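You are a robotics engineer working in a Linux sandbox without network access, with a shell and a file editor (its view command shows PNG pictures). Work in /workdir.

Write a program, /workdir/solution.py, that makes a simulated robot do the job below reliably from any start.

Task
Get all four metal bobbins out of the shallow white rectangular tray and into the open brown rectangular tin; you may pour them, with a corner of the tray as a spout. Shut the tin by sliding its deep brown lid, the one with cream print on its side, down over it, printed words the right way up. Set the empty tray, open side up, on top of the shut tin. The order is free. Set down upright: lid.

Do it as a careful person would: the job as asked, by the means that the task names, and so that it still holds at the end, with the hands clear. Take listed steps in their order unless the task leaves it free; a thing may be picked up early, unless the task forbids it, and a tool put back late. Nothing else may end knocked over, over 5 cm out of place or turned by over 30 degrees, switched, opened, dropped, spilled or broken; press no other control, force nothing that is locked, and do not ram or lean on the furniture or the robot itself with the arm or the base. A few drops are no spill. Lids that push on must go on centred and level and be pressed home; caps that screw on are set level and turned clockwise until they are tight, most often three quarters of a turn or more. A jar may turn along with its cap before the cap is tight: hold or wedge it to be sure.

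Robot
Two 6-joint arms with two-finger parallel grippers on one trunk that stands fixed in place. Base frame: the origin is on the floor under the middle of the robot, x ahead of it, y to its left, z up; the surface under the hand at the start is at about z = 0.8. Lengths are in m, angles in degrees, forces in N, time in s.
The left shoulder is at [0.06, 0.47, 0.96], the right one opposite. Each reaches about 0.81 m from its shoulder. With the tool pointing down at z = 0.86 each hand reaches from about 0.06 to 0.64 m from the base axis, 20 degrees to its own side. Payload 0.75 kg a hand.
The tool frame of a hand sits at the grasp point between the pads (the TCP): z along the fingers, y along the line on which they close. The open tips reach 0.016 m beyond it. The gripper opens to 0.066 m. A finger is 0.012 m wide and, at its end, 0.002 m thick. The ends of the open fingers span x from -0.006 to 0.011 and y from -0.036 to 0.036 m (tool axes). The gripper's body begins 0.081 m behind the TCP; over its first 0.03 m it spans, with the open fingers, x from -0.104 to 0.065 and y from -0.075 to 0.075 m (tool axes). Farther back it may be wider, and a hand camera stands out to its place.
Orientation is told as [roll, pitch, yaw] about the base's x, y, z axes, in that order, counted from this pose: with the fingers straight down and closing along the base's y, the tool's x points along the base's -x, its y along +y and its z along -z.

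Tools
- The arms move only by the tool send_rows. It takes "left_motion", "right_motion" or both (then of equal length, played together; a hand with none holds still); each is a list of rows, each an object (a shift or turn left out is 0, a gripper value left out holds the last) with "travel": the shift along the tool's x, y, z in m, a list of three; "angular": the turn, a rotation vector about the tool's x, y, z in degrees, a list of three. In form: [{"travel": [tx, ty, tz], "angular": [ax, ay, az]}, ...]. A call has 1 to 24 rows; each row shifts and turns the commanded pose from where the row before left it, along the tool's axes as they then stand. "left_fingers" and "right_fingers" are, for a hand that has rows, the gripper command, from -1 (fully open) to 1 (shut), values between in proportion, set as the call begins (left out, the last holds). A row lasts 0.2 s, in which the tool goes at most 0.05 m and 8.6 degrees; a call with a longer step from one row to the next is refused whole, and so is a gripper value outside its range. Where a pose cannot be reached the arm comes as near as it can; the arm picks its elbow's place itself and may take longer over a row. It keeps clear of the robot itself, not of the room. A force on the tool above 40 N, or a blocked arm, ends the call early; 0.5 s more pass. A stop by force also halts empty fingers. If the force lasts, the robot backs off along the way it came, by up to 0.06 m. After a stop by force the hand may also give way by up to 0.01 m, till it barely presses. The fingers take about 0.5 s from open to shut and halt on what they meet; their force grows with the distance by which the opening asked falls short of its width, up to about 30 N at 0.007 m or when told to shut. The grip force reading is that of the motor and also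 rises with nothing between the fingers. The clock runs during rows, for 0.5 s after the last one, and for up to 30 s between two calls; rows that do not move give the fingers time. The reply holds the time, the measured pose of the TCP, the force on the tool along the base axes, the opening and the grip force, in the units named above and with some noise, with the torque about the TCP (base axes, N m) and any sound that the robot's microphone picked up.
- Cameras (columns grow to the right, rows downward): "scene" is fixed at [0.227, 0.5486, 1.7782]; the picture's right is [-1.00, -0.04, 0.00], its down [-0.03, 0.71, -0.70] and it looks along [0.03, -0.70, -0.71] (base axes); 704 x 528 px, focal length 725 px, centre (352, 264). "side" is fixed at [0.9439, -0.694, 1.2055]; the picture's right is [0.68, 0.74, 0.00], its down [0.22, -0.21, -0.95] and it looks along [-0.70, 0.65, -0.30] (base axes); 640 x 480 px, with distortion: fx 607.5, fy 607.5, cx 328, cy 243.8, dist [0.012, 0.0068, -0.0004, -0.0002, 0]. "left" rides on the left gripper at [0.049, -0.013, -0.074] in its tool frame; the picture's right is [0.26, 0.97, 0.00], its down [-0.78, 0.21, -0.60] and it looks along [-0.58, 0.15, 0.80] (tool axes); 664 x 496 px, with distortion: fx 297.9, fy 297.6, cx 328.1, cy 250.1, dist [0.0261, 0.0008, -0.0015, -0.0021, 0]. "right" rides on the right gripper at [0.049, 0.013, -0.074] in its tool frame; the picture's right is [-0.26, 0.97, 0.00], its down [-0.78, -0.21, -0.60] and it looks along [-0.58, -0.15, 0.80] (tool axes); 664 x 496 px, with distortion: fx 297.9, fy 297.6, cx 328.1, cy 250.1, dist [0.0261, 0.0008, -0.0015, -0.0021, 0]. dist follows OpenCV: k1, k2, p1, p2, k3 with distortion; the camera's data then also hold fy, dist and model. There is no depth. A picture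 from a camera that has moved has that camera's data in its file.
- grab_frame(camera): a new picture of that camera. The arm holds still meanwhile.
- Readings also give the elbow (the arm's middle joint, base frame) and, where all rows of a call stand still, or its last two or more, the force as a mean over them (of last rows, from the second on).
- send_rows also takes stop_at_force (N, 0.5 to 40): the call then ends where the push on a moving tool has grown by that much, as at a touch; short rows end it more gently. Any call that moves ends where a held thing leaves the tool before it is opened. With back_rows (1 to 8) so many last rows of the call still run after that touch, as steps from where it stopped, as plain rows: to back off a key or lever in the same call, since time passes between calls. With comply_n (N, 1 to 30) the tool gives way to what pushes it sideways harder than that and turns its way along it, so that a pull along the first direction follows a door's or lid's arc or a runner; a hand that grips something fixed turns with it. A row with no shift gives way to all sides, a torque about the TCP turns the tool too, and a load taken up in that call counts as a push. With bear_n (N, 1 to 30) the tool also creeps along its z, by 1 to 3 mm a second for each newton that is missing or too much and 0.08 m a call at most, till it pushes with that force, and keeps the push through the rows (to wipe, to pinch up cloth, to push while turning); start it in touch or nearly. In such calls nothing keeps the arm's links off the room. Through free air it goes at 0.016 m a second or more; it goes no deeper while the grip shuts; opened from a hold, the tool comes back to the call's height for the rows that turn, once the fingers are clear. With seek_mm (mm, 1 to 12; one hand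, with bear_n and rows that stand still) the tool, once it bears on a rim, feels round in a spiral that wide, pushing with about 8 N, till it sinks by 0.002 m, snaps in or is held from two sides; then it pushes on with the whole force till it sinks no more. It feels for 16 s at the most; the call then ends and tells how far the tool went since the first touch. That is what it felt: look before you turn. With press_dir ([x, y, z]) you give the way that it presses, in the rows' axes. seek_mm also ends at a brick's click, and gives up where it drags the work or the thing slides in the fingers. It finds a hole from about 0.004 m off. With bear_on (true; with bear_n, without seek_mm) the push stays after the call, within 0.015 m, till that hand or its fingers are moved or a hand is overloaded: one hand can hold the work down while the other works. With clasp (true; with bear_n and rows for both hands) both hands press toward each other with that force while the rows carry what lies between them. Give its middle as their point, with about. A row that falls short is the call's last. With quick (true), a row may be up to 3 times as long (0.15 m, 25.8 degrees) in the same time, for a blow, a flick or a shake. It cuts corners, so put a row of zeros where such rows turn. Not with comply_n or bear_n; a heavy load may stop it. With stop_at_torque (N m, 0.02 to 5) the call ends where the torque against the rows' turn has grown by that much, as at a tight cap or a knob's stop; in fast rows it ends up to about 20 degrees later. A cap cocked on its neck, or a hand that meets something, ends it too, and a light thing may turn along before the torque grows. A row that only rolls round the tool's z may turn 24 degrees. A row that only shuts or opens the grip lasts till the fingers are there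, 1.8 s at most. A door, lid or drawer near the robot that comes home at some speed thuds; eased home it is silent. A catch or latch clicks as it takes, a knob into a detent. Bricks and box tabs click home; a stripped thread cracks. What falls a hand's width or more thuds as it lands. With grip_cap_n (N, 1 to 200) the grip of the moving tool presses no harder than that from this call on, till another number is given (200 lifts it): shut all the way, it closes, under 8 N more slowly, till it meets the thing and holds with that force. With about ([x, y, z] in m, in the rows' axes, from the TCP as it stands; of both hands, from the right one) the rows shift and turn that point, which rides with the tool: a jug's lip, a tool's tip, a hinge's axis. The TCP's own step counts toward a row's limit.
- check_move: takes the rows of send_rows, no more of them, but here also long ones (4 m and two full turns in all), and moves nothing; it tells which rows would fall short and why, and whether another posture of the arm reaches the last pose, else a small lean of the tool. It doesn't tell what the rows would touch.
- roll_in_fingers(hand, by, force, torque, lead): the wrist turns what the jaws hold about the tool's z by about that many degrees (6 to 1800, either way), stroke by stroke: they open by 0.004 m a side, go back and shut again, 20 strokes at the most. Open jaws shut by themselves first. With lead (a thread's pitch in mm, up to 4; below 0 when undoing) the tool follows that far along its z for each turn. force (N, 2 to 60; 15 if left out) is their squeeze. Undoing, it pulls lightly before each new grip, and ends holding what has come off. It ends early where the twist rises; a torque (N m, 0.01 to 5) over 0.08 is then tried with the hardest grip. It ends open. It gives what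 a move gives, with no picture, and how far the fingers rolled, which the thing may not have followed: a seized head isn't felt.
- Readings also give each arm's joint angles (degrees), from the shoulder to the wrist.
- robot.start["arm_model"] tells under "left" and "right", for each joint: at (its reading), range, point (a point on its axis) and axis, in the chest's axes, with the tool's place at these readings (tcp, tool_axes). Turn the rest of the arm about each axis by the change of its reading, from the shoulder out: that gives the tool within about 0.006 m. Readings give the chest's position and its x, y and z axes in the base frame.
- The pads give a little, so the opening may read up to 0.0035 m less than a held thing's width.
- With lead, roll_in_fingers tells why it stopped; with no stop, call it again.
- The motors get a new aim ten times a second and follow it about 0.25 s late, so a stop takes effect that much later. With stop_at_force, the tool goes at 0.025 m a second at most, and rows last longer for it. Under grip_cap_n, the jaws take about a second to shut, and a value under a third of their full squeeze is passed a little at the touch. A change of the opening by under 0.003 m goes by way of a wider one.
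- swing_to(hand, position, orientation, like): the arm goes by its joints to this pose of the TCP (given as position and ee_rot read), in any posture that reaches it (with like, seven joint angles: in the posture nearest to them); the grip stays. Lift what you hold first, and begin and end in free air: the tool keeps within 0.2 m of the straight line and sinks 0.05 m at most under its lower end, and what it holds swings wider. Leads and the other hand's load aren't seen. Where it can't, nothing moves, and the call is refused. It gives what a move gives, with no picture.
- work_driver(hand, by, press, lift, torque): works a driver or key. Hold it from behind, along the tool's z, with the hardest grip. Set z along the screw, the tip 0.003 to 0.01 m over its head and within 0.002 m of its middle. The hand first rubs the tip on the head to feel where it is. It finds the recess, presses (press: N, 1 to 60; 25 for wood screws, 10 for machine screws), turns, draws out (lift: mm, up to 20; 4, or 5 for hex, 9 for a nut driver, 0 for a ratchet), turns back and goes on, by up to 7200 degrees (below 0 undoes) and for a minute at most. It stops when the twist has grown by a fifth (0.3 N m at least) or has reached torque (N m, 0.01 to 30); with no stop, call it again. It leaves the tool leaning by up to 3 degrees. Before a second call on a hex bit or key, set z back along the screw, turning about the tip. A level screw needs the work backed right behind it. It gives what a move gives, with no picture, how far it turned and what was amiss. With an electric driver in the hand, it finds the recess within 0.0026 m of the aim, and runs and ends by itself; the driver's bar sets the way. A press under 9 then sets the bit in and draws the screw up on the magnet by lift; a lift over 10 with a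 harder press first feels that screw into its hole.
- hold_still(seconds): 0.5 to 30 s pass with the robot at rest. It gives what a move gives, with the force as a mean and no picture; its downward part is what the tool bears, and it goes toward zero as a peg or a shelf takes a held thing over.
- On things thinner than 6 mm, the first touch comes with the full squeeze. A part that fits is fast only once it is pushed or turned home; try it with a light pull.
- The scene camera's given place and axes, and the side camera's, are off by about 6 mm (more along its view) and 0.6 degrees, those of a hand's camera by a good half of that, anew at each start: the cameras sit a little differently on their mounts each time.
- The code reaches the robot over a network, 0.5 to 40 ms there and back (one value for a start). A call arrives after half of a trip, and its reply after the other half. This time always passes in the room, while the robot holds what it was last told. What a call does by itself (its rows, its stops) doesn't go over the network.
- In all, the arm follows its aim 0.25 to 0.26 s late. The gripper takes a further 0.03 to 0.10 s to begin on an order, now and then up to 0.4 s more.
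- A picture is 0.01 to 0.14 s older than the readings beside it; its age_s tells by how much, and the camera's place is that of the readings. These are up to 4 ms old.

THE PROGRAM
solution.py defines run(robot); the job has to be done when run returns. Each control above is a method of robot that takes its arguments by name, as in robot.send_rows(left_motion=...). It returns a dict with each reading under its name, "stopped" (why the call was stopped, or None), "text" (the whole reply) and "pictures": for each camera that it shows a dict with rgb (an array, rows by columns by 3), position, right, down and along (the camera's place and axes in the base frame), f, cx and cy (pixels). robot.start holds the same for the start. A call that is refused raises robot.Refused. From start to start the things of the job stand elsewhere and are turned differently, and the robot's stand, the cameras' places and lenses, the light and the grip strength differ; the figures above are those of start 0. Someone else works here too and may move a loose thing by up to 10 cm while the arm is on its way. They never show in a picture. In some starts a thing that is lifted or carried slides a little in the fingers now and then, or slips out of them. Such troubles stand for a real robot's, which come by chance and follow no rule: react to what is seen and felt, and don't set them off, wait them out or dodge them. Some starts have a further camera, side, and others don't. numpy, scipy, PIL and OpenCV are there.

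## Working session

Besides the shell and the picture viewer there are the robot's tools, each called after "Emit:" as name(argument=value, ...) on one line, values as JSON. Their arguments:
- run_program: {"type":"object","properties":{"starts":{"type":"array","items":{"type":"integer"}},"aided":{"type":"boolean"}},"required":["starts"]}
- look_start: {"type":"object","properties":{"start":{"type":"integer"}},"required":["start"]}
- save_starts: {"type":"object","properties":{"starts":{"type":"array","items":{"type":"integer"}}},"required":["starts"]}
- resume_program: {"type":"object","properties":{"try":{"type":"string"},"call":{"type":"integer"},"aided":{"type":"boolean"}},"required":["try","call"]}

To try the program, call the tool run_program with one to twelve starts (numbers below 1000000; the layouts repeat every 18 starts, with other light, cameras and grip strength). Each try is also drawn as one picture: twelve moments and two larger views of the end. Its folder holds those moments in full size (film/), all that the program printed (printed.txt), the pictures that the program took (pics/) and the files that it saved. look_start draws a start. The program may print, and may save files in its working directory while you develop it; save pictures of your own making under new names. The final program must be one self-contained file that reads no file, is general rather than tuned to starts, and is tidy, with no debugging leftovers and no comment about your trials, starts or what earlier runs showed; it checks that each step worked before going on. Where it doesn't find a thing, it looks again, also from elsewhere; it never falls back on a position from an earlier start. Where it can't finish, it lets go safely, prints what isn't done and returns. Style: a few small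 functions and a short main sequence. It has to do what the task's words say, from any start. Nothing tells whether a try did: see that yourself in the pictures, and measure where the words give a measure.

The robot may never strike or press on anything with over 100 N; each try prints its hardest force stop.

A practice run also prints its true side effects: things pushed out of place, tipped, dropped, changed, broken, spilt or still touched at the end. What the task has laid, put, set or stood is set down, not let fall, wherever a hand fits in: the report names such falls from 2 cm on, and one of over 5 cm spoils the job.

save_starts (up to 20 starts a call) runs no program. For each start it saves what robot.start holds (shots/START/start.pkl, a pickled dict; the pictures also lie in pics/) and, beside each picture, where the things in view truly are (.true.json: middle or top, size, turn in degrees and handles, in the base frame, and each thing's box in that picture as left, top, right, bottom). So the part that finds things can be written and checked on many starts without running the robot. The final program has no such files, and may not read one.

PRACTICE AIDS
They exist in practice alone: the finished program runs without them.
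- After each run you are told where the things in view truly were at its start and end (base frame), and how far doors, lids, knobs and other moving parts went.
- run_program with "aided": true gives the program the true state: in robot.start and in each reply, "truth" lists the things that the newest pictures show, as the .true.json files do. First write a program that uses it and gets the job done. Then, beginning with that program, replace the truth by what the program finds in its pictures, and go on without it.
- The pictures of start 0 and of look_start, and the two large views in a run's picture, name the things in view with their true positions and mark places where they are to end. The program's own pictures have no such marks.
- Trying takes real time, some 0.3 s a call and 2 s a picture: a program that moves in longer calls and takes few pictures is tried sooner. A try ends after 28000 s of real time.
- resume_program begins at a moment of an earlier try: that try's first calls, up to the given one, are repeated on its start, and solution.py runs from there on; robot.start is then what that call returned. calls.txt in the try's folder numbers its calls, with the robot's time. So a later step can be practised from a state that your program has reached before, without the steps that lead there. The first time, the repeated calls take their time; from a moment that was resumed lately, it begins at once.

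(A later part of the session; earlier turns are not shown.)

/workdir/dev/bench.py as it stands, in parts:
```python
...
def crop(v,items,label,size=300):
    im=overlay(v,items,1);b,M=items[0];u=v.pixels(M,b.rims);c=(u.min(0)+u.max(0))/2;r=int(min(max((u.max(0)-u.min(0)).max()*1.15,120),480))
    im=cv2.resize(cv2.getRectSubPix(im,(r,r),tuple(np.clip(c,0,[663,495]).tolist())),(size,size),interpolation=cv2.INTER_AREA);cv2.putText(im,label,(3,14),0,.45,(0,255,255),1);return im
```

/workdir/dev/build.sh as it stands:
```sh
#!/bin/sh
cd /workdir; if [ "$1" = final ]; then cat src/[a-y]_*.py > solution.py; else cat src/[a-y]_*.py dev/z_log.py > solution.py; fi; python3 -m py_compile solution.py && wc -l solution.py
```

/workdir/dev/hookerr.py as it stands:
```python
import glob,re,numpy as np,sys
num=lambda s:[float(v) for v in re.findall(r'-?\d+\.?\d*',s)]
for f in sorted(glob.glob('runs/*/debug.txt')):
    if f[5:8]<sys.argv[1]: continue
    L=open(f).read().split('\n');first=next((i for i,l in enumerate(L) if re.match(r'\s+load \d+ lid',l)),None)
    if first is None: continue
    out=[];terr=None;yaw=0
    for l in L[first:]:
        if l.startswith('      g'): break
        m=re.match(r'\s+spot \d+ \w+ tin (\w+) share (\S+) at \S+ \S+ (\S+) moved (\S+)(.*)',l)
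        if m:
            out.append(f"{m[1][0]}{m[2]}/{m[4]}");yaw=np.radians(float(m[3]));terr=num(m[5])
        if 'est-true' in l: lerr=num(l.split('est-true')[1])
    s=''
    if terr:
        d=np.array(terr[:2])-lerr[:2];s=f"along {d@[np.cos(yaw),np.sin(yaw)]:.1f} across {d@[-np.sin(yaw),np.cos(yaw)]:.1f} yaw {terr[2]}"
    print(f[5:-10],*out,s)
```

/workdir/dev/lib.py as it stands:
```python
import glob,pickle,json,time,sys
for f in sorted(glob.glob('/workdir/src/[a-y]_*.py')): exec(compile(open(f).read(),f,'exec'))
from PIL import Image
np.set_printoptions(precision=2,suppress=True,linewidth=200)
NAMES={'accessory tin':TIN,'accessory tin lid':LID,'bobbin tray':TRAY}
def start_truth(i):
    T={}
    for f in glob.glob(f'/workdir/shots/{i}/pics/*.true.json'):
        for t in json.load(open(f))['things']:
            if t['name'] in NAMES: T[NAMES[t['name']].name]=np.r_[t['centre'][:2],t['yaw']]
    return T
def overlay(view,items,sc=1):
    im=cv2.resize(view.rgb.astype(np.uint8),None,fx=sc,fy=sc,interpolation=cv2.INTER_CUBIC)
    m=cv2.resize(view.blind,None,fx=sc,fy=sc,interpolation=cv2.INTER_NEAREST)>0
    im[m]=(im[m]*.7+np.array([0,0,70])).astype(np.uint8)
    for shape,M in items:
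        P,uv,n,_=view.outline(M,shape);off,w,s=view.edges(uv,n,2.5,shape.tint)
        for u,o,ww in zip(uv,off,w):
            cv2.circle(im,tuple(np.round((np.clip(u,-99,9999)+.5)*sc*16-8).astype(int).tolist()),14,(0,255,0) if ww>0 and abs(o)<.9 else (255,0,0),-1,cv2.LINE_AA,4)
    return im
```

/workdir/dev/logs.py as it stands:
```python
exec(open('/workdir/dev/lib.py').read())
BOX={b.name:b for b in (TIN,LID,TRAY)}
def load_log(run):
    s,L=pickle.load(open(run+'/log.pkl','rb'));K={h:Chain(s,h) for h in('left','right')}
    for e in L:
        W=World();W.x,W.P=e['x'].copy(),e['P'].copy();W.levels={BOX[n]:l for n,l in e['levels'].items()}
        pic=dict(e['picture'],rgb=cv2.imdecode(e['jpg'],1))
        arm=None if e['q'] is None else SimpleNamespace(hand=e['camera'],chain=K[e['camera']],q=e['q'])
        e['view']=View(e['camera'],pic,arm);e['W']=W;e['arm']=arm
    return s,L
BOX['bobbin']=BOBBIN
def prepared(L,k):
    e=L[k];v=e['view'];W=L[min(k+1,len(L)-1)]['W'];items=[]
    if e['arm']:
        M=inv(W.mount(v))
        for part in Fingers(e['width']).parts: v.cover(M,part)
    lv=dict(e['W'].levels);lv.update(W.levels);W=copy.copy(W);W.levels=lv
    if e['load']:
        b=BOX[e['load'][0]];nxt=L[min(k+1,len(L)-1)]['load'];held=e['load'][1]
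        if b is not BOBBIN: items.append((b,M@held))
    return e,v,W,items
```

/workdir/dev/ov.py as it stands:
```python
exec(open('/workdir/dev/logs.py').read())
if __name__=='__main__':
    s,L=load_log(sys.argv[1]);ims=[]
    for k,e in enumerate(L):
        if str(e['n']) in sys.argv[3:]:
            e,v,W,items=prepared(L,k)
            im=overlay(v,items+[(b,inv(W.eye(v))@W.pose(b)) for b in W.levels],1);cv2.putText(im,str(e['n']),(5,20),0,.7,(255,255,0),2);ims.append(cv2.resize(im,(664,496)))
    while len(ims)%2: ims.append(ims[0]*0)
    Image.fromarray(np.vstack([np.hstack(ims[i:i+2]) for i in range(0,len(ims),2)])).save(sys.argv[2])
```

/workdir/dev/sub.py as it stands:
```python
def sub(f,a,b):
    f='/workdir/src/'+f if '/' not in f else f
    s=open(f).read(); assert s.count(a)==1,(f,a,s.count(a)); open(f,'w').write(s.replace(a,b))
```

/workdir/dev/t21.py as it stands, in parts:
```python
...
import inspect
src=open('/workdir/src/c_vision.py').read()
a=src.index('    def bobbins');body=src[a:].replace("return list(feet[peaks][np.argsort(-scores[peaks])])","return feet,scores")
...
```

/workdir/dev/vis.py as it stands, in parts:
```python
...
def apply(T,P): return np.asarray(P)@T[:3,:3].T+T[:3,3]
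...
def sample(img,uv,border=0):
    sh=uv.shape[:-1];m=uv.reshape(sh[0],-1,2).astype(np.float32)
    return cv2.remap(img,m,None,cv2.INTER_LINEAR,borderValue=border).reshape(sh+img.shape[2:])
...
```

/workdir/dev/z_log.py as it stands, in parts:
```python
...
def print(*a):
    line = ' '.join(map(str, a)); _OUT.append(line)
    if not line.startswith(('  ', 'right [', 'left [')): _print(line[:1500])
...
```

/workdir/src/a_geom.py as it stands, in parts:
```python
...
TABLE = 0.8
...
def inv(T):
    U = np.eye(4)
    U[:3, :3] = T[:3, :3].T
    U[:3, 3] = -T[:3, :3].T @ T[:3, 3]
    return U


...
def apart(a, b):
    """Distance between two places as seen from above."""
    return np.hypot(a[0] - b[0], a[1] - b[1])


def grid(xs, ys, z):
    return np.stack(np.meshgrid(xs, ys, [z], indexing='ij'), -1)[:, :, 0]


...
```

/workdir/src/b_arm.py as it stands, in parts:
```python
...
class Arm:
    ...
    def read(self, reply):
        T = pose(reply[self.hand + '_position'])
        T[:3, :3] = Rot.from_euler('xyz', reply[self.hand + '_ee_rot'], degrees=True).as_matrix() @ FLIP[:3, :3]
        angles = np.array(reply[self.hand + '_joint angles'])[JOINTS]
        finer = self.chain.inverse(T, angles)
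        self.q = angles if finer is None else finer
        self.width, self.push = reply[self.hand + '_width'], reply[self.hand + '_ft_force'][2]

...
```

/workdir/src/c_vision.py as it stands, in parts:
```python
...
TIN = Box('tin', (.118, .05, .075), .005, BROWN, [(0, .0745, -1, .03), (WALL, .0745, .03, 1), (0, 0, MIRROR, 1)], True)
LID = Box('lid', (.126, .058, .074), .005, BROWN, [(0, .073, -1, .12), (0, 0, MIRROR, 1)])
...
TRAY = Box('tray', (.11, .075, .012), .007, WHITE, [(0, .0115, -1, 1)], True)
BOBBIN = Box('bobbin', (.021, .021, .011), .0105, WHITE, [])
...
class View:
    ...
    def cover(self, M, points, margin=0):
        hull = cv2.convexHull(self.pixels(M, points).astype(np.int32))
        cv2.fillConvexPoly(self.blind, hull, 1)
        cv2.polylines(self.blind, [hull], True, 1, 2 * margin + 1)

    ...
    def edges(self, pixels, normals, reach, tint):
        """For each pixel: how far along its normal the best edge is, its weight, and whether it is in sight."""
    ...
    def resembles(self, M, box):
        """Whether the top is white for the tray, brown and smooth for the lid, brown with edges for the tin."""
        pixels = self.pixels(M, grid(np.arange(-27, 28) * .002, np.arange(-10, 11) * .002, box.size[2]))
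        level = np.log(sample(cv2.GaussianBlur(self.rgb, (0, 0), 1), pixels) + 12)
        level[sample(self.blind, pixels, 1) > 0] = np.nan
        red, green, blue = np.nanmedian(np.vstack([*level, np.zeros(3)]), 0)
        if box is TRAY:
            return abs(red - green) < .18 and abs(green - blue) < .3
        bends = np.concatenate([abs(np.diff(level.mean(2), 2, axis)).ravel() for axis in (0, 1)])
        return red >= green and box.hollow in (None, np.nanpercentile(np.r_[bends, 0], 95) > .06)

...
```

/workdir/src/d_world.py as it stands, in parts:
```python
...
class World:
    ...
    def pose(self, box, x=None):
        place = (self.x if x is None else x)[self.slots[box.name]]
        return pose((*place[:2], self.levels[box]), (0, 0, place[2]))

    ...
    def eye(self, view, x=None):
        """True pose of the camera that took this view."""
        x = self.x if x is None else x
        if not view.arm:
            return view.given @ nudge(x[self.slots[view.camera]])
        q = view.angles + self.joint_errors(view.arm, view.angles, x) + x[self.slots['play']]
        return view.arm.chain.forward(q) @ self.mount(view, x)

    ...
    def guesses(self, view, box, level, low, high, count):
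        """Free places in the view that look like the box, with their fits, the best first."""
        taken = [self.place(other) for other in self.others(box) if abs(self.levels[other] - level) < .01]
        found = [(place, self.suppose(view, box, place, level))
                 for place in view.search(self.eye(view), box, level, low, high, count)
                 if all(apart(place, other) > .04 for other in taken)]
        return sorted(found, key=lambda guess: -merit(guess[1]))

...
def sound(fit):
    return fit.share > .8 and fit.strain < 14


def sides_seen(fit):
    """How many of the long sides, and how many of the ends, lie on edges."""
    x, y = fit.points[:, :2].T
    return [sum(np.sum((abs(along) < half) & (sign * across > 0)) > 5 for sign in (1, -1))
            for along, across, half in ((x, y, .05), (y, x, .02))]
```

Emit:
run_program(starts=[1017,1025,155,203,204,209], aided=true)

```text
start 1017: the program ran to its end; ended at 304 s after 237 calls; force stops 0; side effects: none; picture: runs/029_start1017/film.png
truly, at the start (base frame, m): full bobbin middle [0.363, 0.206, 0.809], turned -90.0 degrees; accessory tin middle [0.433, -0.012, 0.837], turned -171.0 degrees; empty bobbin middle [0.363, 0.156, 0.809], turned -90.0 degrees; empty bobbin middle [0.397, 0.156, 0.809], turned -90.0 degrees; full bobbin middle [0.397, 0.206, 0.809], turned -90.0 degrees; accessory tin lid middle [0.398, -0.2, 0.837], turned -147.0 degrees; bobbin tray middle [0.38, 0.181, 0.806], turned -90.0 degrees; leather tab middle [0.56, 0.186, 0.801], turned -83.0 degrees
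truly, at the end (base frame, m): accessory tin middle [0.426, -0.003, 0.837], turned -171.0 degrees; accessory tin lid middle [0.427, -0.003, 0.842], turned -171.0 degrees; bobbin tray middle [0.428, -0.006, 0.885], turned -172.0 degrees; leather panel middle [0.57, -0.4, 0.801], turned -87.0 degrees; leather wax tin middle [0.56, -0.55, 0.811], turned -90.0 degrees; leather strap middle [0.58, 0.306, 0.801], turned -86.0 degrees; leather strap middle [0.575, 0.246, 0.801], turned -95.0 degrees; leather tab middle [0.56, 0.186, 0.801], turned -83.0 degrees
truly, parts that move: knee lever turns from 0 (shut) to 12 (open) degrees: -0 at the start, -0 to -0 on the way, -0 at the end
real 744 cpu 16 calls 237

start 1025: the program ran to its end; ended at 321 s after 246 calls; force stops 0; side effects: none; picture: runs/029_start1025/film.png
truly, at the start (base frame, m): full bobbin middle [0.29, 0.085, 0.809], turned -90.0 degrees; accessory tin middle [0.307, -0.12, 0.837], turned -90.0 degrees; empty bobbin middle [0.29, 0.035, 0.809], turned -90.0 degrees; empty bobbin middle [0.324, 0.035, 0.809], turned -90.0 degrees; full bobbin middle [0.324, 0.085, 0.809], turned -90.0 degrees; accessory tin lid middle [0.401, -0.204, 0.837], turned -96.0 degrees; bobbin tray middle [0.307, 0.06, 0.806], turned -90.0 degrees; leather tab middle [0.487, 0.065, 0.801], turned -83.0 degrees; leather strap middle [0.502, 0.125, 0.801], turned -95.0 degrees; leather strap middle [0.507, 0.185, 0.801], turned -86.0 degrees; heavy thread spool middle [0.597, 0.025, 0.822], turned -90.0 degrees
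truly, at the end (base frame, m): full bobbin middle [0.297, -0.139, 0.815], turned -94.0 degrees; accessory tin middle [0.306, -0.118, 0.837], turned -92.0 degrees; empty bobbin middle [0.306, -0.113, 0.809], turned -106.0 degrees; empty bobbin middle [0.314, -0.135, 0.809], turned -88.0 degrees; full bobbin middle [0.302, -0.109, 0.82], turned -118.0 degrees; accessory tin lid middle [0.306, -0.118, 0.842], turned -91.0 degrees; bobbin tray middle [0.31, -0.114, 0.885], turned -91.0 degrees; leather panel middle [0.62, -0.4, 0.801], turned -87.0 degrees; leather wax tin middle [0.61, -0.55, 0.811], turned -90.0 degrees; leather strap middle [0.507, 0.185, 0.801], turned -86.0 degrees
the right hand met something
the lid has been moved
real 755 cpu 18 calls 246

start 155: the program ran to its end; ended at 278 s after 222 calls; force stops 0; side effects: none; picture: runs/029_start155/film.png
truly, at the start (base frame, m): full bobbin middle [0.363, -0.006, 0.809], turned -90.0 degrees; accessory tin middle [0.275, -0.243, 0.837], turned 59.0 degrees; empty bobbin middle [0.363, -0.056, 0.809], turned -90.0 degrees; empty bobbin middle [0.397, -0.056, 0.809], turned -90.0 degrees; full bobbin middle [0.397, -0.006, 0.809], turned -90.0 degrees; accessory tin lid middle [0.467, -0.346, 0.837], turned -88.0 degrees; bobbin tray middle [0.38, -0.031, 0.806], turned -90.0 degrees; leather wax tin middle [0.56, -0.45, 0.811], turned -90.0 degrees; leather panel middle [0.57, -0.3, 0.801], turned -87.0 degrees; sponge middle [0.57, -0.58, 0.816]; clutch knob middle [0.81, 0.615, 1.038], turned to 0.0 degrees (shut 0.0, open 60.0); folding knee lever arm middle [0.701, 0.678, 0.851], turned to -0.0 degrees (shut 0.0, open 80.0); hand wheel middle [0.81, 0.634,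 1.037], turned to 0.0 degrees (shut 0.0, open 360.0); repair ticket middle [0.734, 0.465, 0.801]
truly, at the end (base frame, m): accessory tin middle [0.28, -0.252, 0.837], turned 60.0 degrees; accessory tin lid middle [0.28, -0.251, 0.842], turned -120.0 degrees; bobbin tray middle [0.283, -0.256, 0.885], turned -120.0 degrees; leather wax tin middle [0.56, -0.45, 0.811], turned -90.0 degrees; sponge middle [0.57, -0.58, 0.816]; leather panel middle [0.57, -0.3, 0.801], turned -87.0 degrees
truly, parts that move: clutch knob turns from 0 (shut) to 60 (open) degrees: 0 at the start, 0 to 0 on the way, 0 at the end; folding knee lever arm turns from 0 (shut) to 80 (open) degrees: -0 at the start, -0 to -0 on the way, -0 at the end; hand wheel turns from 0 (shut) to 360 (open) degrees: 0 at the start, 0 to 0 on the way, 0 at the end
real 681 cpu 15 calls 222

start 203: the program ran to its end; ended at 335 s after 248 calls; force stops 0; side effects: none; picture: runs/029_start203/film.png
truly, at the start (base frame, m): full bobbin middle [0.363, 0.226, 0.809], turned -90.0 degrees; accessory tin middle [0.365, -0.013, 0.837], turned -28.0 degrees; empty bobbin middle [0.363, 0.176, 0.809], turned -90.0 degrees; empty bobbin middle [0.397, 0.176, 0.809], turned -90.0 degrees; full bobbin middle [0.397, 0.226, 0.809], turned -90.0 degrees; accessory tin lid middle [0.441, -0.279, 0.837], turned -17.0 degrees; bobbin tray middle [0.38, 0.201, 0.806], turned -90.0 degrees; leather tab middle [0.56, 0.206, 0.801], turned -83.0 degrees; leather strap middle [0.575, 0.266, 0.801], turned -95.0 degrees
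truly, at the end (base frame, m): accessory tin middle [0.364, -0.001, 0.837], turned -28.0 degrees; accessory tin lid middle [0.363, -0.001, 0.842], turned -28.0 degrees; bobbin tray middle [0.365, -0.002, 0.885], turned 152.0 degrees; leather wax tin middle [0.56, -0.5, 0.811], turned -90.0 degrees; leather panel middle [0.57, -0.35, 0.801], turned -87.0 degrees; leather strap middle [0.58, 0.326, 0.801], turned -86.0 degrees; leather strap middle [0.575, 0.266, 0.801], turned -95.0 degrees; leather tab middle [0.56, 0.206, 0.801], turned -83.0 degrees; sponge middle [0.57, -0.63, 0.816]
the fingers missed the bobbin
real 767 cpu 15 calls 248

start 204: the program ran to its end; ended at 277 s after 224 calls; force stops 0; side effects: none; picture: runs/029_start204/film.png
truly, at the start (base frame, m): full bobbin middle [0.285, 0.085, 0.809], turned -90.0 degrees; accessory tin middle [0.412, -0.218, 0.837], turned 43.0 degrees; empty bobbin middle [0.285, 0.035, 0.809], turned -90.0 degrees; empty bobbin middle [0.319, 0.035, 0.809], turned -90.0 degrees; full bobbin middle [0.319, 0.085, 0.809], turned -90.0 degrees; accessory tin lid middle [0.343, -0.411, 0.837], turned 17.0 degrees; bobbin tray middle [0.302, 0.06, 0.806], turned -90.0 degrees; leather tab middle [0.482, 0.065, 0.801], turned -83.0 degrees; leather strap middle [0.497, 0.125, 0.801], turned -95.0 degrees; leather strap middle [0.502, 0.185, 0.801], turned -86.0 degrees; heavy thread spool middle [0.592, 0.025, 0.822], turned -90.0 degrees
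truly, at the end (base frame, m): full bobbin middle [0.424, -0.217, 0.82], turned -149.0 degrees; accessory tin middle [0.415, -0.227, 0.837], turned 43.0 degrees; empty bobbin middle [0.398, -0.242, 0.809], turned -135.0 degrees; empty bobbin middle [0.421, -0.22, 0.809], turned -157.0 degrees; full bobbin middle [0.401, -0.226, 0.815], turned 180.0 degrees; accessory tin lid middle [0.415, -0.226, 0.842], turned 43.0 degrees; bobbin tray middle [0.414, -0.232, 0.885], turned -138.0 degrees; leather panel middle [0.57, -0.4, 0.801], turned -87.0 degrees; leather wax tin middle [0.56, -0.55, 0.811], turned -90.0 degrees; leather strap middle [0.502, 0.185, 0.801], turned -86.0 degrees
real 722 cpu 15 calls 224

start 209: the program ran to its end; ended at 292 s after 235 calls; force stops 0; side effects: none; picture: runs/029_start209/film.png
truly, at the start (base frame, m): full bobbin middle [0.363, -0.006, 0.809], turned -90.0 degrees; accessory tin middle [0.275, -0.243, 0.837], turned 59.0 degrees; empty bobbin middle [0.363, -0.056, 0.809], turned -90.0 degrees; empty bobbin middle [0.397, -0.056, 0.809], turned -90.0 degrees; full bobbin middle [0.397, -0.006, 0.809], turned -90.0 degrees; accessory tin lid middle [0.467, -0.346, 0.837], turned -88.0 degrees; bobbin tray middle [0.38, -0.031, 0.806], turned -90.0 degrees; leather wax tin middle [0.56, -0.45, 0.811], turned -90.0 degrees; leather panel middle [0.57, -0.3, 0.801], turned -87.0 degrees; clutch knob middle [0.81, 0.615, 1.038], turned to 0.0 degrees (shut 0.0, open 60.0); sponge middle [0.57, -0.58, 0.816]; stitch length lever middle [0.775, 0.713, 1.101], turned to 0.0 degrees (shut 0.0, open 56.0)
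truly, at the end (base frame, m): accessory tin middle [0.281, -0.252, 0.837], turned 61.0 degrees; accessory tin lid middle [0.282, -0.251, 0.842], turned -119.0 degrees; bobbin tray middle [0.281, -0.253, 0.885], turned -118.0 degrees; leather wax tin middle [0.56, -0.45, 0.811], turned -90.0 degrees; sponge middle [0.57, -0.58, 0.816]; leather panel middle [0.57, -0.3, 0.801], turned -87.0 degrees
truly, parts that move: clutch knob turns from 0 (shut) to 60 (open) degrees: 0 at the start, 0 to 0 on the way, 0 at the end; stitch length lever turns from 0 (shut) to 56 (open) degrees: 0 at the start, 0 to 0 on the way, 0 at the end
the fingers missed the bobbin
real 711 cpu 15 calls 235
```

```bash
cd /workdir; python3 dev/hookerr.py 029; echo; grep -B22 -A12 "met something" runs/029_start1025/debug.txt | cut -c1-200; echo; for s in 203 209; do grep -B12 -A3 "missed" runs/029_start$s/debug.txt | grep -v "      g" | cut -c1-150; done
```

```text
029_start1017 F0.49/0.0 F0.49/0.0 F0.49/0.0 T0.98/0.1 F0.49/0.0 along -1.8 across 2.0 yaw -0.3
029_start1025 F0.79/0.0 T1.00/0.9 T0.83/2.7 along 4.8 across 4.3 yaw 0.1
029_start155 F0.66/0.0 T0.81/0.1 T0.83/0.1 along -0.3 across -1.7 yaw 1.3
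029_start203 T0.85/0.0 along -1.9 across 2.3 yaw 0.0
029_start204 F0.74/0.0 T1.00/0.2 T1.00/0.1 along 1.0 across -2.2 yaw 0.2
029_start209 T0.78/2.4 along 0.7 across -3.5 yaw 3.3

   spot 122 right tin True share 0.93 at 0.309 -0.120 -88.9 moved 0.2 true err [-0.9 -0.1] 2.1
      g124 z 0.908 err [1.1 0.3 2.7] [ 0.5 -0.4  0.4] F 5.9 w 0.0191 
      g125 z 0.892 err [-1.1  0.2 -1.2] [ 0.1  0.  -0.2] F 4.8 w 0.0191 
      g126 z 0.878 err [-0.9  1.2  0.7] [ 0.1 -0.  -0.1] F 6.5 w 0.0191 
      g127 z 0.866 err [-0.2  0.2 -0. ] [-0.2  0.2  0.2] F 5.9 w 0.0191 
      g128 z 0.856 err [ 0.5 -0.3 -0.4] [ 0.1 -0.1 -0. ] F 5.3 w 0.0191 
   grip 130 right 0.03 -> 0.03 force 0.1
      g131 z 0.860 err [-1.2 -2.  -4.6] [-0.7  0.6 -0.1] F -8.3 w 0.03 
      g132 z 0.872 err [ 0.6 -0.5  0.7] [-0.1  0.  -0.1] F -6.6 w 0.03 
      g133 z 0.889 err [-0.3 -1.1 -0.7] [-0.   0.1 -0.1] F -9.0 w 0.03 
   spot 136 right tray True share 0.99 at 0.303 0.077 -87.5 moved 1.2 true err [-3.4  3.5] 1.5
   spot 136 right tray True share 0.99 at 0.302 0.077 -87.6 moved 0.3 true err [-3.6  3.4] 1.4
   spot 136 right tin True share 0.99 at 0.308 -0.120 -89.4 moved 0.9 true err [-2.3  0.2] 1.6
   bobbins 136
   spot 138 right lid True share 1.00 at 0.400 -0.204 84.9 moved 0.5 true err [-1.4 -0.3] 0.9
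   spot 140 right lid True share 1.00 at 0.399 -0.204 84.9 moved 0.7 true err [-1.5  0.4] 0.9
   spot 140 right tray True share 0.90 at 0.299 0.075 -88.0 moved 1.3 true err [-6.9  1.3] 1.0
   spot 142 right lid True share 1.00 at 0.398 -0.202 85.0 moved 0.2 true err [-3.2  1.6] 1.0
   spot 142 right tray True share 0.82 at 0.299 0.075 -88.0 moved 0.4 true err [-7.2  1.2] 1.0
      g144 z 0.899 err [ 0.9  1.4 -0.1] [ 0.1  0.1 -0.1] F 5.4 w 0.066 
      g145 z 0.885 err [1.3 0.7 6.8] [ 0.3 -0.6 -0.1] F 18.5 w 0.0654 
      g146 z 0.873 err [ 3.6  2.2 17.8] [ 0.8 -1.8 -0.4] F 38.2 w 0.0648 
the right hand met something
      g147 z 0.897 err [-2.3  0.2 -3.5] [-0.1  0.8  0.8] F -6.9 w 0.0656 
      g148 z 0.909 err [-1.  -1.1 -3.7] [-0.5  0.7  0.1] F -9.2 w 0.0656 
   spot 151 right lid False share 0.00 at 0.397 -0.202 84.9 moved 0.0 true err [-36.7  47.8] -1.1
   spot 151 right tray True share 0.87 at 0.299 0.075 -88.0 moved 0.2 true err [-7.3  1. ] 1.0
   spot 153 right lid False share 0.00 at 0.397 -0.202 84.9 moved 0.0 true err [-36.9  47.8] -1.1
   spot 155 right lid True share 1.00 at 0.432 -0.250 87.4 moved 58.9 true err [-1.8  0.4] 1.4
   spot 157 right lid True share 1.00 at 0.431 -0.248 87.3 moved 1.5 true err [-2.7  1.7] 1.3
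the lid has been moved
   spot 159 right lid True share 1.00 at 0.431 -0.248 87.3 moved 0.7 true err [-3.2  2.1] 1.3
      g161 z 0.899 err [-0.   1.5 -0.5] [0.2 0.1 0. ] F 6.2 w 0.0656 
      g162 z 0.885 err [-1.7  0.5 -1.1] [0.1 0.2 0.1] F 5.2 w 0.0656 
      g163 z 0.873 err [ 0.6  0.2 -0.3] [-0.  -0.4  0.2] F 6.5 w 0.0656 

   spot 108 left tray True share 1.00 at 0.377 0.205 90.1 moved 0.1 true err [-0.1  2.3] 0.1
   spot 108 left tray True share 1.00 at 0.377 0.205 90.1 moved 0.0 true err [-0.1  2.3] 0.1
   bobbins 108 [-0.1  1.8]
   spot 110 left tray True share 0.99 at 0.376 0.205 90.1 moved 1.2 true err [-1.4  2.2] 0.1
   bobbins 110 [-1.1  2.3]
   grip 118 left 0 -> 0.0002 force 26.0
the fingers missed the bobbin
   grip 119 left 0.0122 -> 0.0121 force 0.1
   spot 75 right lid True share 0.92 at 0.463 -0.340 -86.7 moved 0.1 true err [-3.6  5.8] 1.3
   spot 75 right tin True share 0.88 at 0.268 -0.239 60.2 moved 0.1 true err [-6.7  3.9] 1.2
   bobbins 75 [-9.7  7. ] [-9.2  7.5]
   spot 77 right tray True share 0.98 at 0.368 -0.025 -89.2 moved 1.0 true err [-9.7  6.1] 0.8
   bobbins 77 [-11.2   7. ]
   grip 85 right 0 -> 0.0004 force 21.5
the fingers missed the bobbin
   grip 86 right 0.0124 -> 0.0124 force 1.6
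```

```bash
cd /workdir; grep -E "spot .* tin" runs/029_start1017/debug.txt | tail -6 | cut -c1-60; cat > dev/c1.py <<'E'
exec(open('/workdir/dev/logs.py').read())
for run,a in (('runs/029_start203',110),('runs/029_start209',77)):
    s,L=load_log(run);k=[e['n'] for e in L].index(a)
    for e in L[k:k+2]: print(run[-3:],e['n'],[(t['name'].split()[-1],t['centre'][:2]) for t in e['things'] if 'bobbin' in t['name'] and t['centre'][1]>-.15 and abs(t['centre'][1]+.013)>(.08 if '203' in run else -1)],[np.round(b[3],3)[:,:2].tolist() for b in e.get('bobbins',[]) if len(b[3])])
s,L=load_log('runs/029_start1017');ns=[]
for k,e in enumerate(L):
    if e['load'] and e['load'][0]=='lid':
        e,v,W,items=prepared(L,k);v.cover(items[0][1],LID.rims,4);M=inv(W.eye(v))@W.pose(TIN)
        pixels=v.pixels(M,grid(np.arange(-27,28)*.002,np.arange(-10,11)*.002,TIN.size[2]))
        level=np.log(sample(cv2.GaussianBlur(v.rgb,(0,0),1),pixels)+12);level[sample(v.blind,pixels,1)>0]=np.nan
        bends=np.concatenate([abs(np.diff(level.mean(2),2,axis)).ravel() for axis in (0,1)])
        print(e['n'],np.nanmedian(np.vstack([*level,np.zeros(3)]),0),np.nanpercentile(np.r_[bends,0],95).round(3));ns.append(e['n'])
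print(*ns)
E
python3 dev/c1.py | tee /tmp/o; python3 dev/ov.py runs/029_start1017 /tmp/a.png $(tail -1 /tmp/o | cut -d' ' -f1-4); python3 -c "
from PIL import Image; Image.open('/tmp/a.png').resize((996,744)).save('/tmp/a.png')"
```

```text
   spot 141 right tin True share 1.00 at 0.435 -0.010 8.6 mo
   spot 159 right tin False share 0.49 at 0.436 -0.009 8.7 m
   spot 161 right tin False share 0.49 at 0.436 -0.009 8.7 m
   spot 163 right tin False share 0.49 at 0.436 -0.009 8.7 m
   spot 165 right tin True share 0.98 at 0.436 -0.009 8.7 mo
   spot 167 right tin False share 0.49 at 0.436 -0.009 8.7 m
203 110 [('bobbin', [0.36, 0.178]), ('tray', [0.377, 0.203])] [[[0.359, 0.18]]]
203 125 [('bobbin', [0.391, 0.209]), ('tray', [0.377, 0.203])] [[[0.39, 0.212]]]
209 77 [('bobbin', [0.361, -0.006]), ('bobbin', [0.395, -0.006]), ('tray', [0.378, -0.031])] [[[0.35, 0.001]]]
209 92 [('bobbin', [0.366, -0.059]), ('bobbin', [0.394, -0.008]), ('tray', [0.377, -0.034])] [[[0.357, -0.052], [0.384, -0.001]]]
159 [4.34 3.98 3.42] 0.049
161 [4.01 3.65 3.05] 0.055
163 [4.11 3.74 3.14] 0.043
165 [4.15 3.8  3.24] 0.199
167 [4.31 3.95 3.38] 0.046
169 [0. 0. 0.] 0.0
159 161 163 165 167 169
```

View /tmp/a.png

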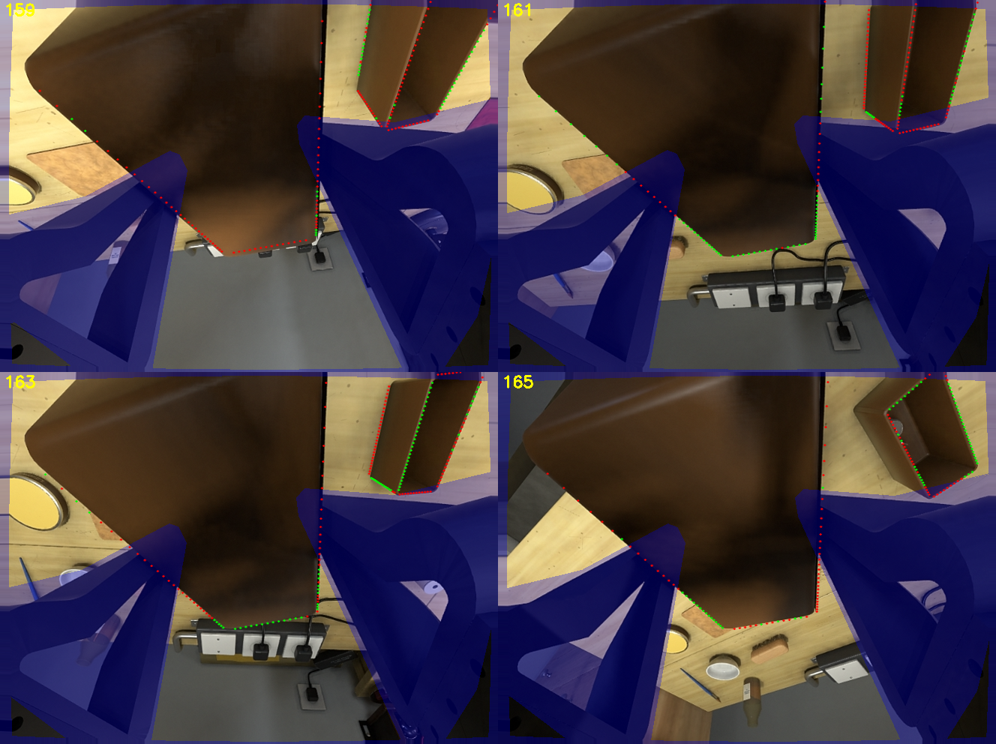

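```bash
cd /workdir; python3 - <<'E'
exec(open('/workdir/dev/sub.py').read())
sub('c_vision.py', '''        """Whether the top is white for the tray, brown and smooth for the lid, brown with edges for the tin."""''',
'''        """Whether the top is white for the tray, brown and smooth for the lid, brown with edges for the tin.

        While the lid is in the hand, the tin cannot be mistaken for it and needs no edges.
        """''')
sub('c_vision.py', '''        bends = np.concatenate([abs(np.diff(level.mean(2), 2, axis)).ravel() for axis in (0, 1)])
''', '''        if self.arm and self.arm.load is LID:
            return red >= green
        bends = np.concatenate([abs(np.diff(level.mean(2), 2, axis)).ravel() for axis in (0, 1)])
''')
sub('/workdir/dev/logs.py', "q=e['q'])", "q=e['q'],load=e['load'] and {'lid':LID,'tray':TRAY,'bobbin':BOBBIN}[e['load'][0]])")
E
cat > dev/c2.py <<'E'
exec(open('/workdir/dev/logs.py').read())
from multiprocessing import Pool
cv2.setNumThreads(1)
def job(run):
    s,L=load_log(run);out=[];n=0
    for k,e in enumerate(L):
        if not e['arm'] or (e['load'] and e['load'][0]!='lid') or (not e['load'] and k%3): continue
        try: e,v,W,items=prepared(L,k)
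        except Exception: continue
        if TIN not in W.levels: continue
        if e['load']: v.cover(items[0][1],LID.rims,4)
        v.arm.load=LID;n+=1;W.levels={b:l for b,l in W.levels.items() if b is not LID or not e['load']}
        c=apply(W.eye(v),[0,0,.22])[:2]
        for place,fit in W.guesses(v,TIN,TABLE,c-.2,c+.2,5):
            d=apart(place,W.place(TIN))
            if sound(fit) and min(sides_seen(fit))>0 and (d<.04 or sum(sides_seen(fit))>2) and d>.015: out.append((run[5:],e['n'],bool(e['load']),place.round(3).tolist(),round(d,3),round(fit.share,2)))
    return n,out
if __name__=='__main__':
    R=Pool(2).map(job,sys.argv[1:]);print(sum(r[0] for r in R),'views')
    for r in R:
        for o in r[1]: print(*o)
E
export OMP_NUM_THREADS=1 OPENBLAS_NUM_THREADS=1; time timeout 560 python3 dev/c2.py $(dirname $(ls runs/01[46]_*/log.pkl runs/02[689]*/log.pkl)) 2>&1 | tail -30
```

```text
417 views
014_start114 135 False [0.218, 0.061, 92.25] 0.339 0.91
014_start125 5 False [0.307, -0.088, 90.0] 0.024 0.83
014_start125 12 False [0.304, -0.09, 90.0] 0.024 0.84
014_start132 5 False [0.424, -0.22, 53.25] 0.015 1.0
014_start135 46 False [0.433, 0.013, 29.0] 0.023 0.84
014_start135 136 False [0.434, 0.015, 1.0] 0.024 0.82
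016_start153 194 True [0.46, -0.038, 79.0] 0.038 0.86
016_start161 17 False [0.296, -0.088, 94.5] 0.03 0.81
026_start198 45 False [0.317, -0.25, 74.5] 0.02 1.0
026_start201 161 False [0.434, 0.025, 61.0] 0.032 1.0
026_start203 162 False [0.358, -0.027, 139.0] 0.016 1.0
026_start209 45 False [0.259, -0.255, 59.0] 0.019 0.9
026_start209 92 False [0.259, -0.256, 59.0] 0.019 0.89
028_start1025 12 False [0.31, -0.106, 92.25] 0.023 0.89
028_start1025 46 False [0.308, -0.108, 90.0] 0.02 0.84
028_start1025 46 False [0.308, -0.144, 90.0] 0.016 0.81
028_start1025 137 False [0.307, -0.149, 90.0] 0.024 0.83
029_start1025 12 False [0.311, -0.096, 92.25] 0.026 0.91
029_start1025 46 False [0.31, -0.137, 90.0] 0.016 0.88
029_start1025 136 False [0.307, -0.102, 90.0] 0.018 1.0
029_start203 165 False [0.371, -0.029, 169.0] 0.016 1.0
029_start209 45 False [0.259, -0.256, 59.0] 0.02 0.91
real	1m10.479s
user	1m58.900s
sys	0m5.448s
```

```bash
cd /workdir; grep -E "(load|spot) (19[0-6]) " runs/016_start153/debug.txt | cut -c1-200; python3 dev/ov.py runs/016_start153 /tmp/a.png 194; python3 -c "
from PIL import Image; Image.open('/tmp/a.png').crop((0,0,664,496)).resize((500,374)).save('/tmp/a.png')"
```

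```text
   load 194 lid change [-1.56 -0.1   0.63 -0.05 -0.37  0.3 ] rel [  9.8 126.  142. ] dyaw 0.0 tilt 1 0 base [0.43, -0.014, 0.837] est-true [2.9 2.6 0.9]
   spot 194 right tin True share 1.00 at 0.432 -0.012 9.2 moved 0.3 true err [2.5 2. ] 0.2
   load 196 lid change [-0.23 -0.17 -0.16 -0.01 -0.12  0.13] rel [ 20.   30.2 124. ] dyaw 0.0 tilt 23 0 base [0.43, -0.014, 0.837] est-true [3.  1.6 1.1]
```

View /tmp/a.png

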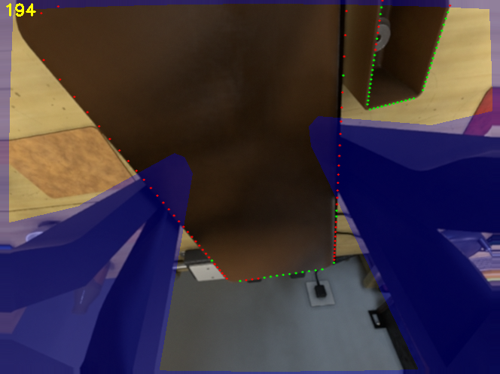

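```bash
cd /workdir; sh dev/build.sh final; cp solution.py dev/final_v7.py; rm -rf src_v7; cp -r src src_v7; awk 'length>120' solution.py | wc -l; grep -n -E "truth|pickle|open\(|debug" solution.py
```

```text
1341 solution.py
0
```

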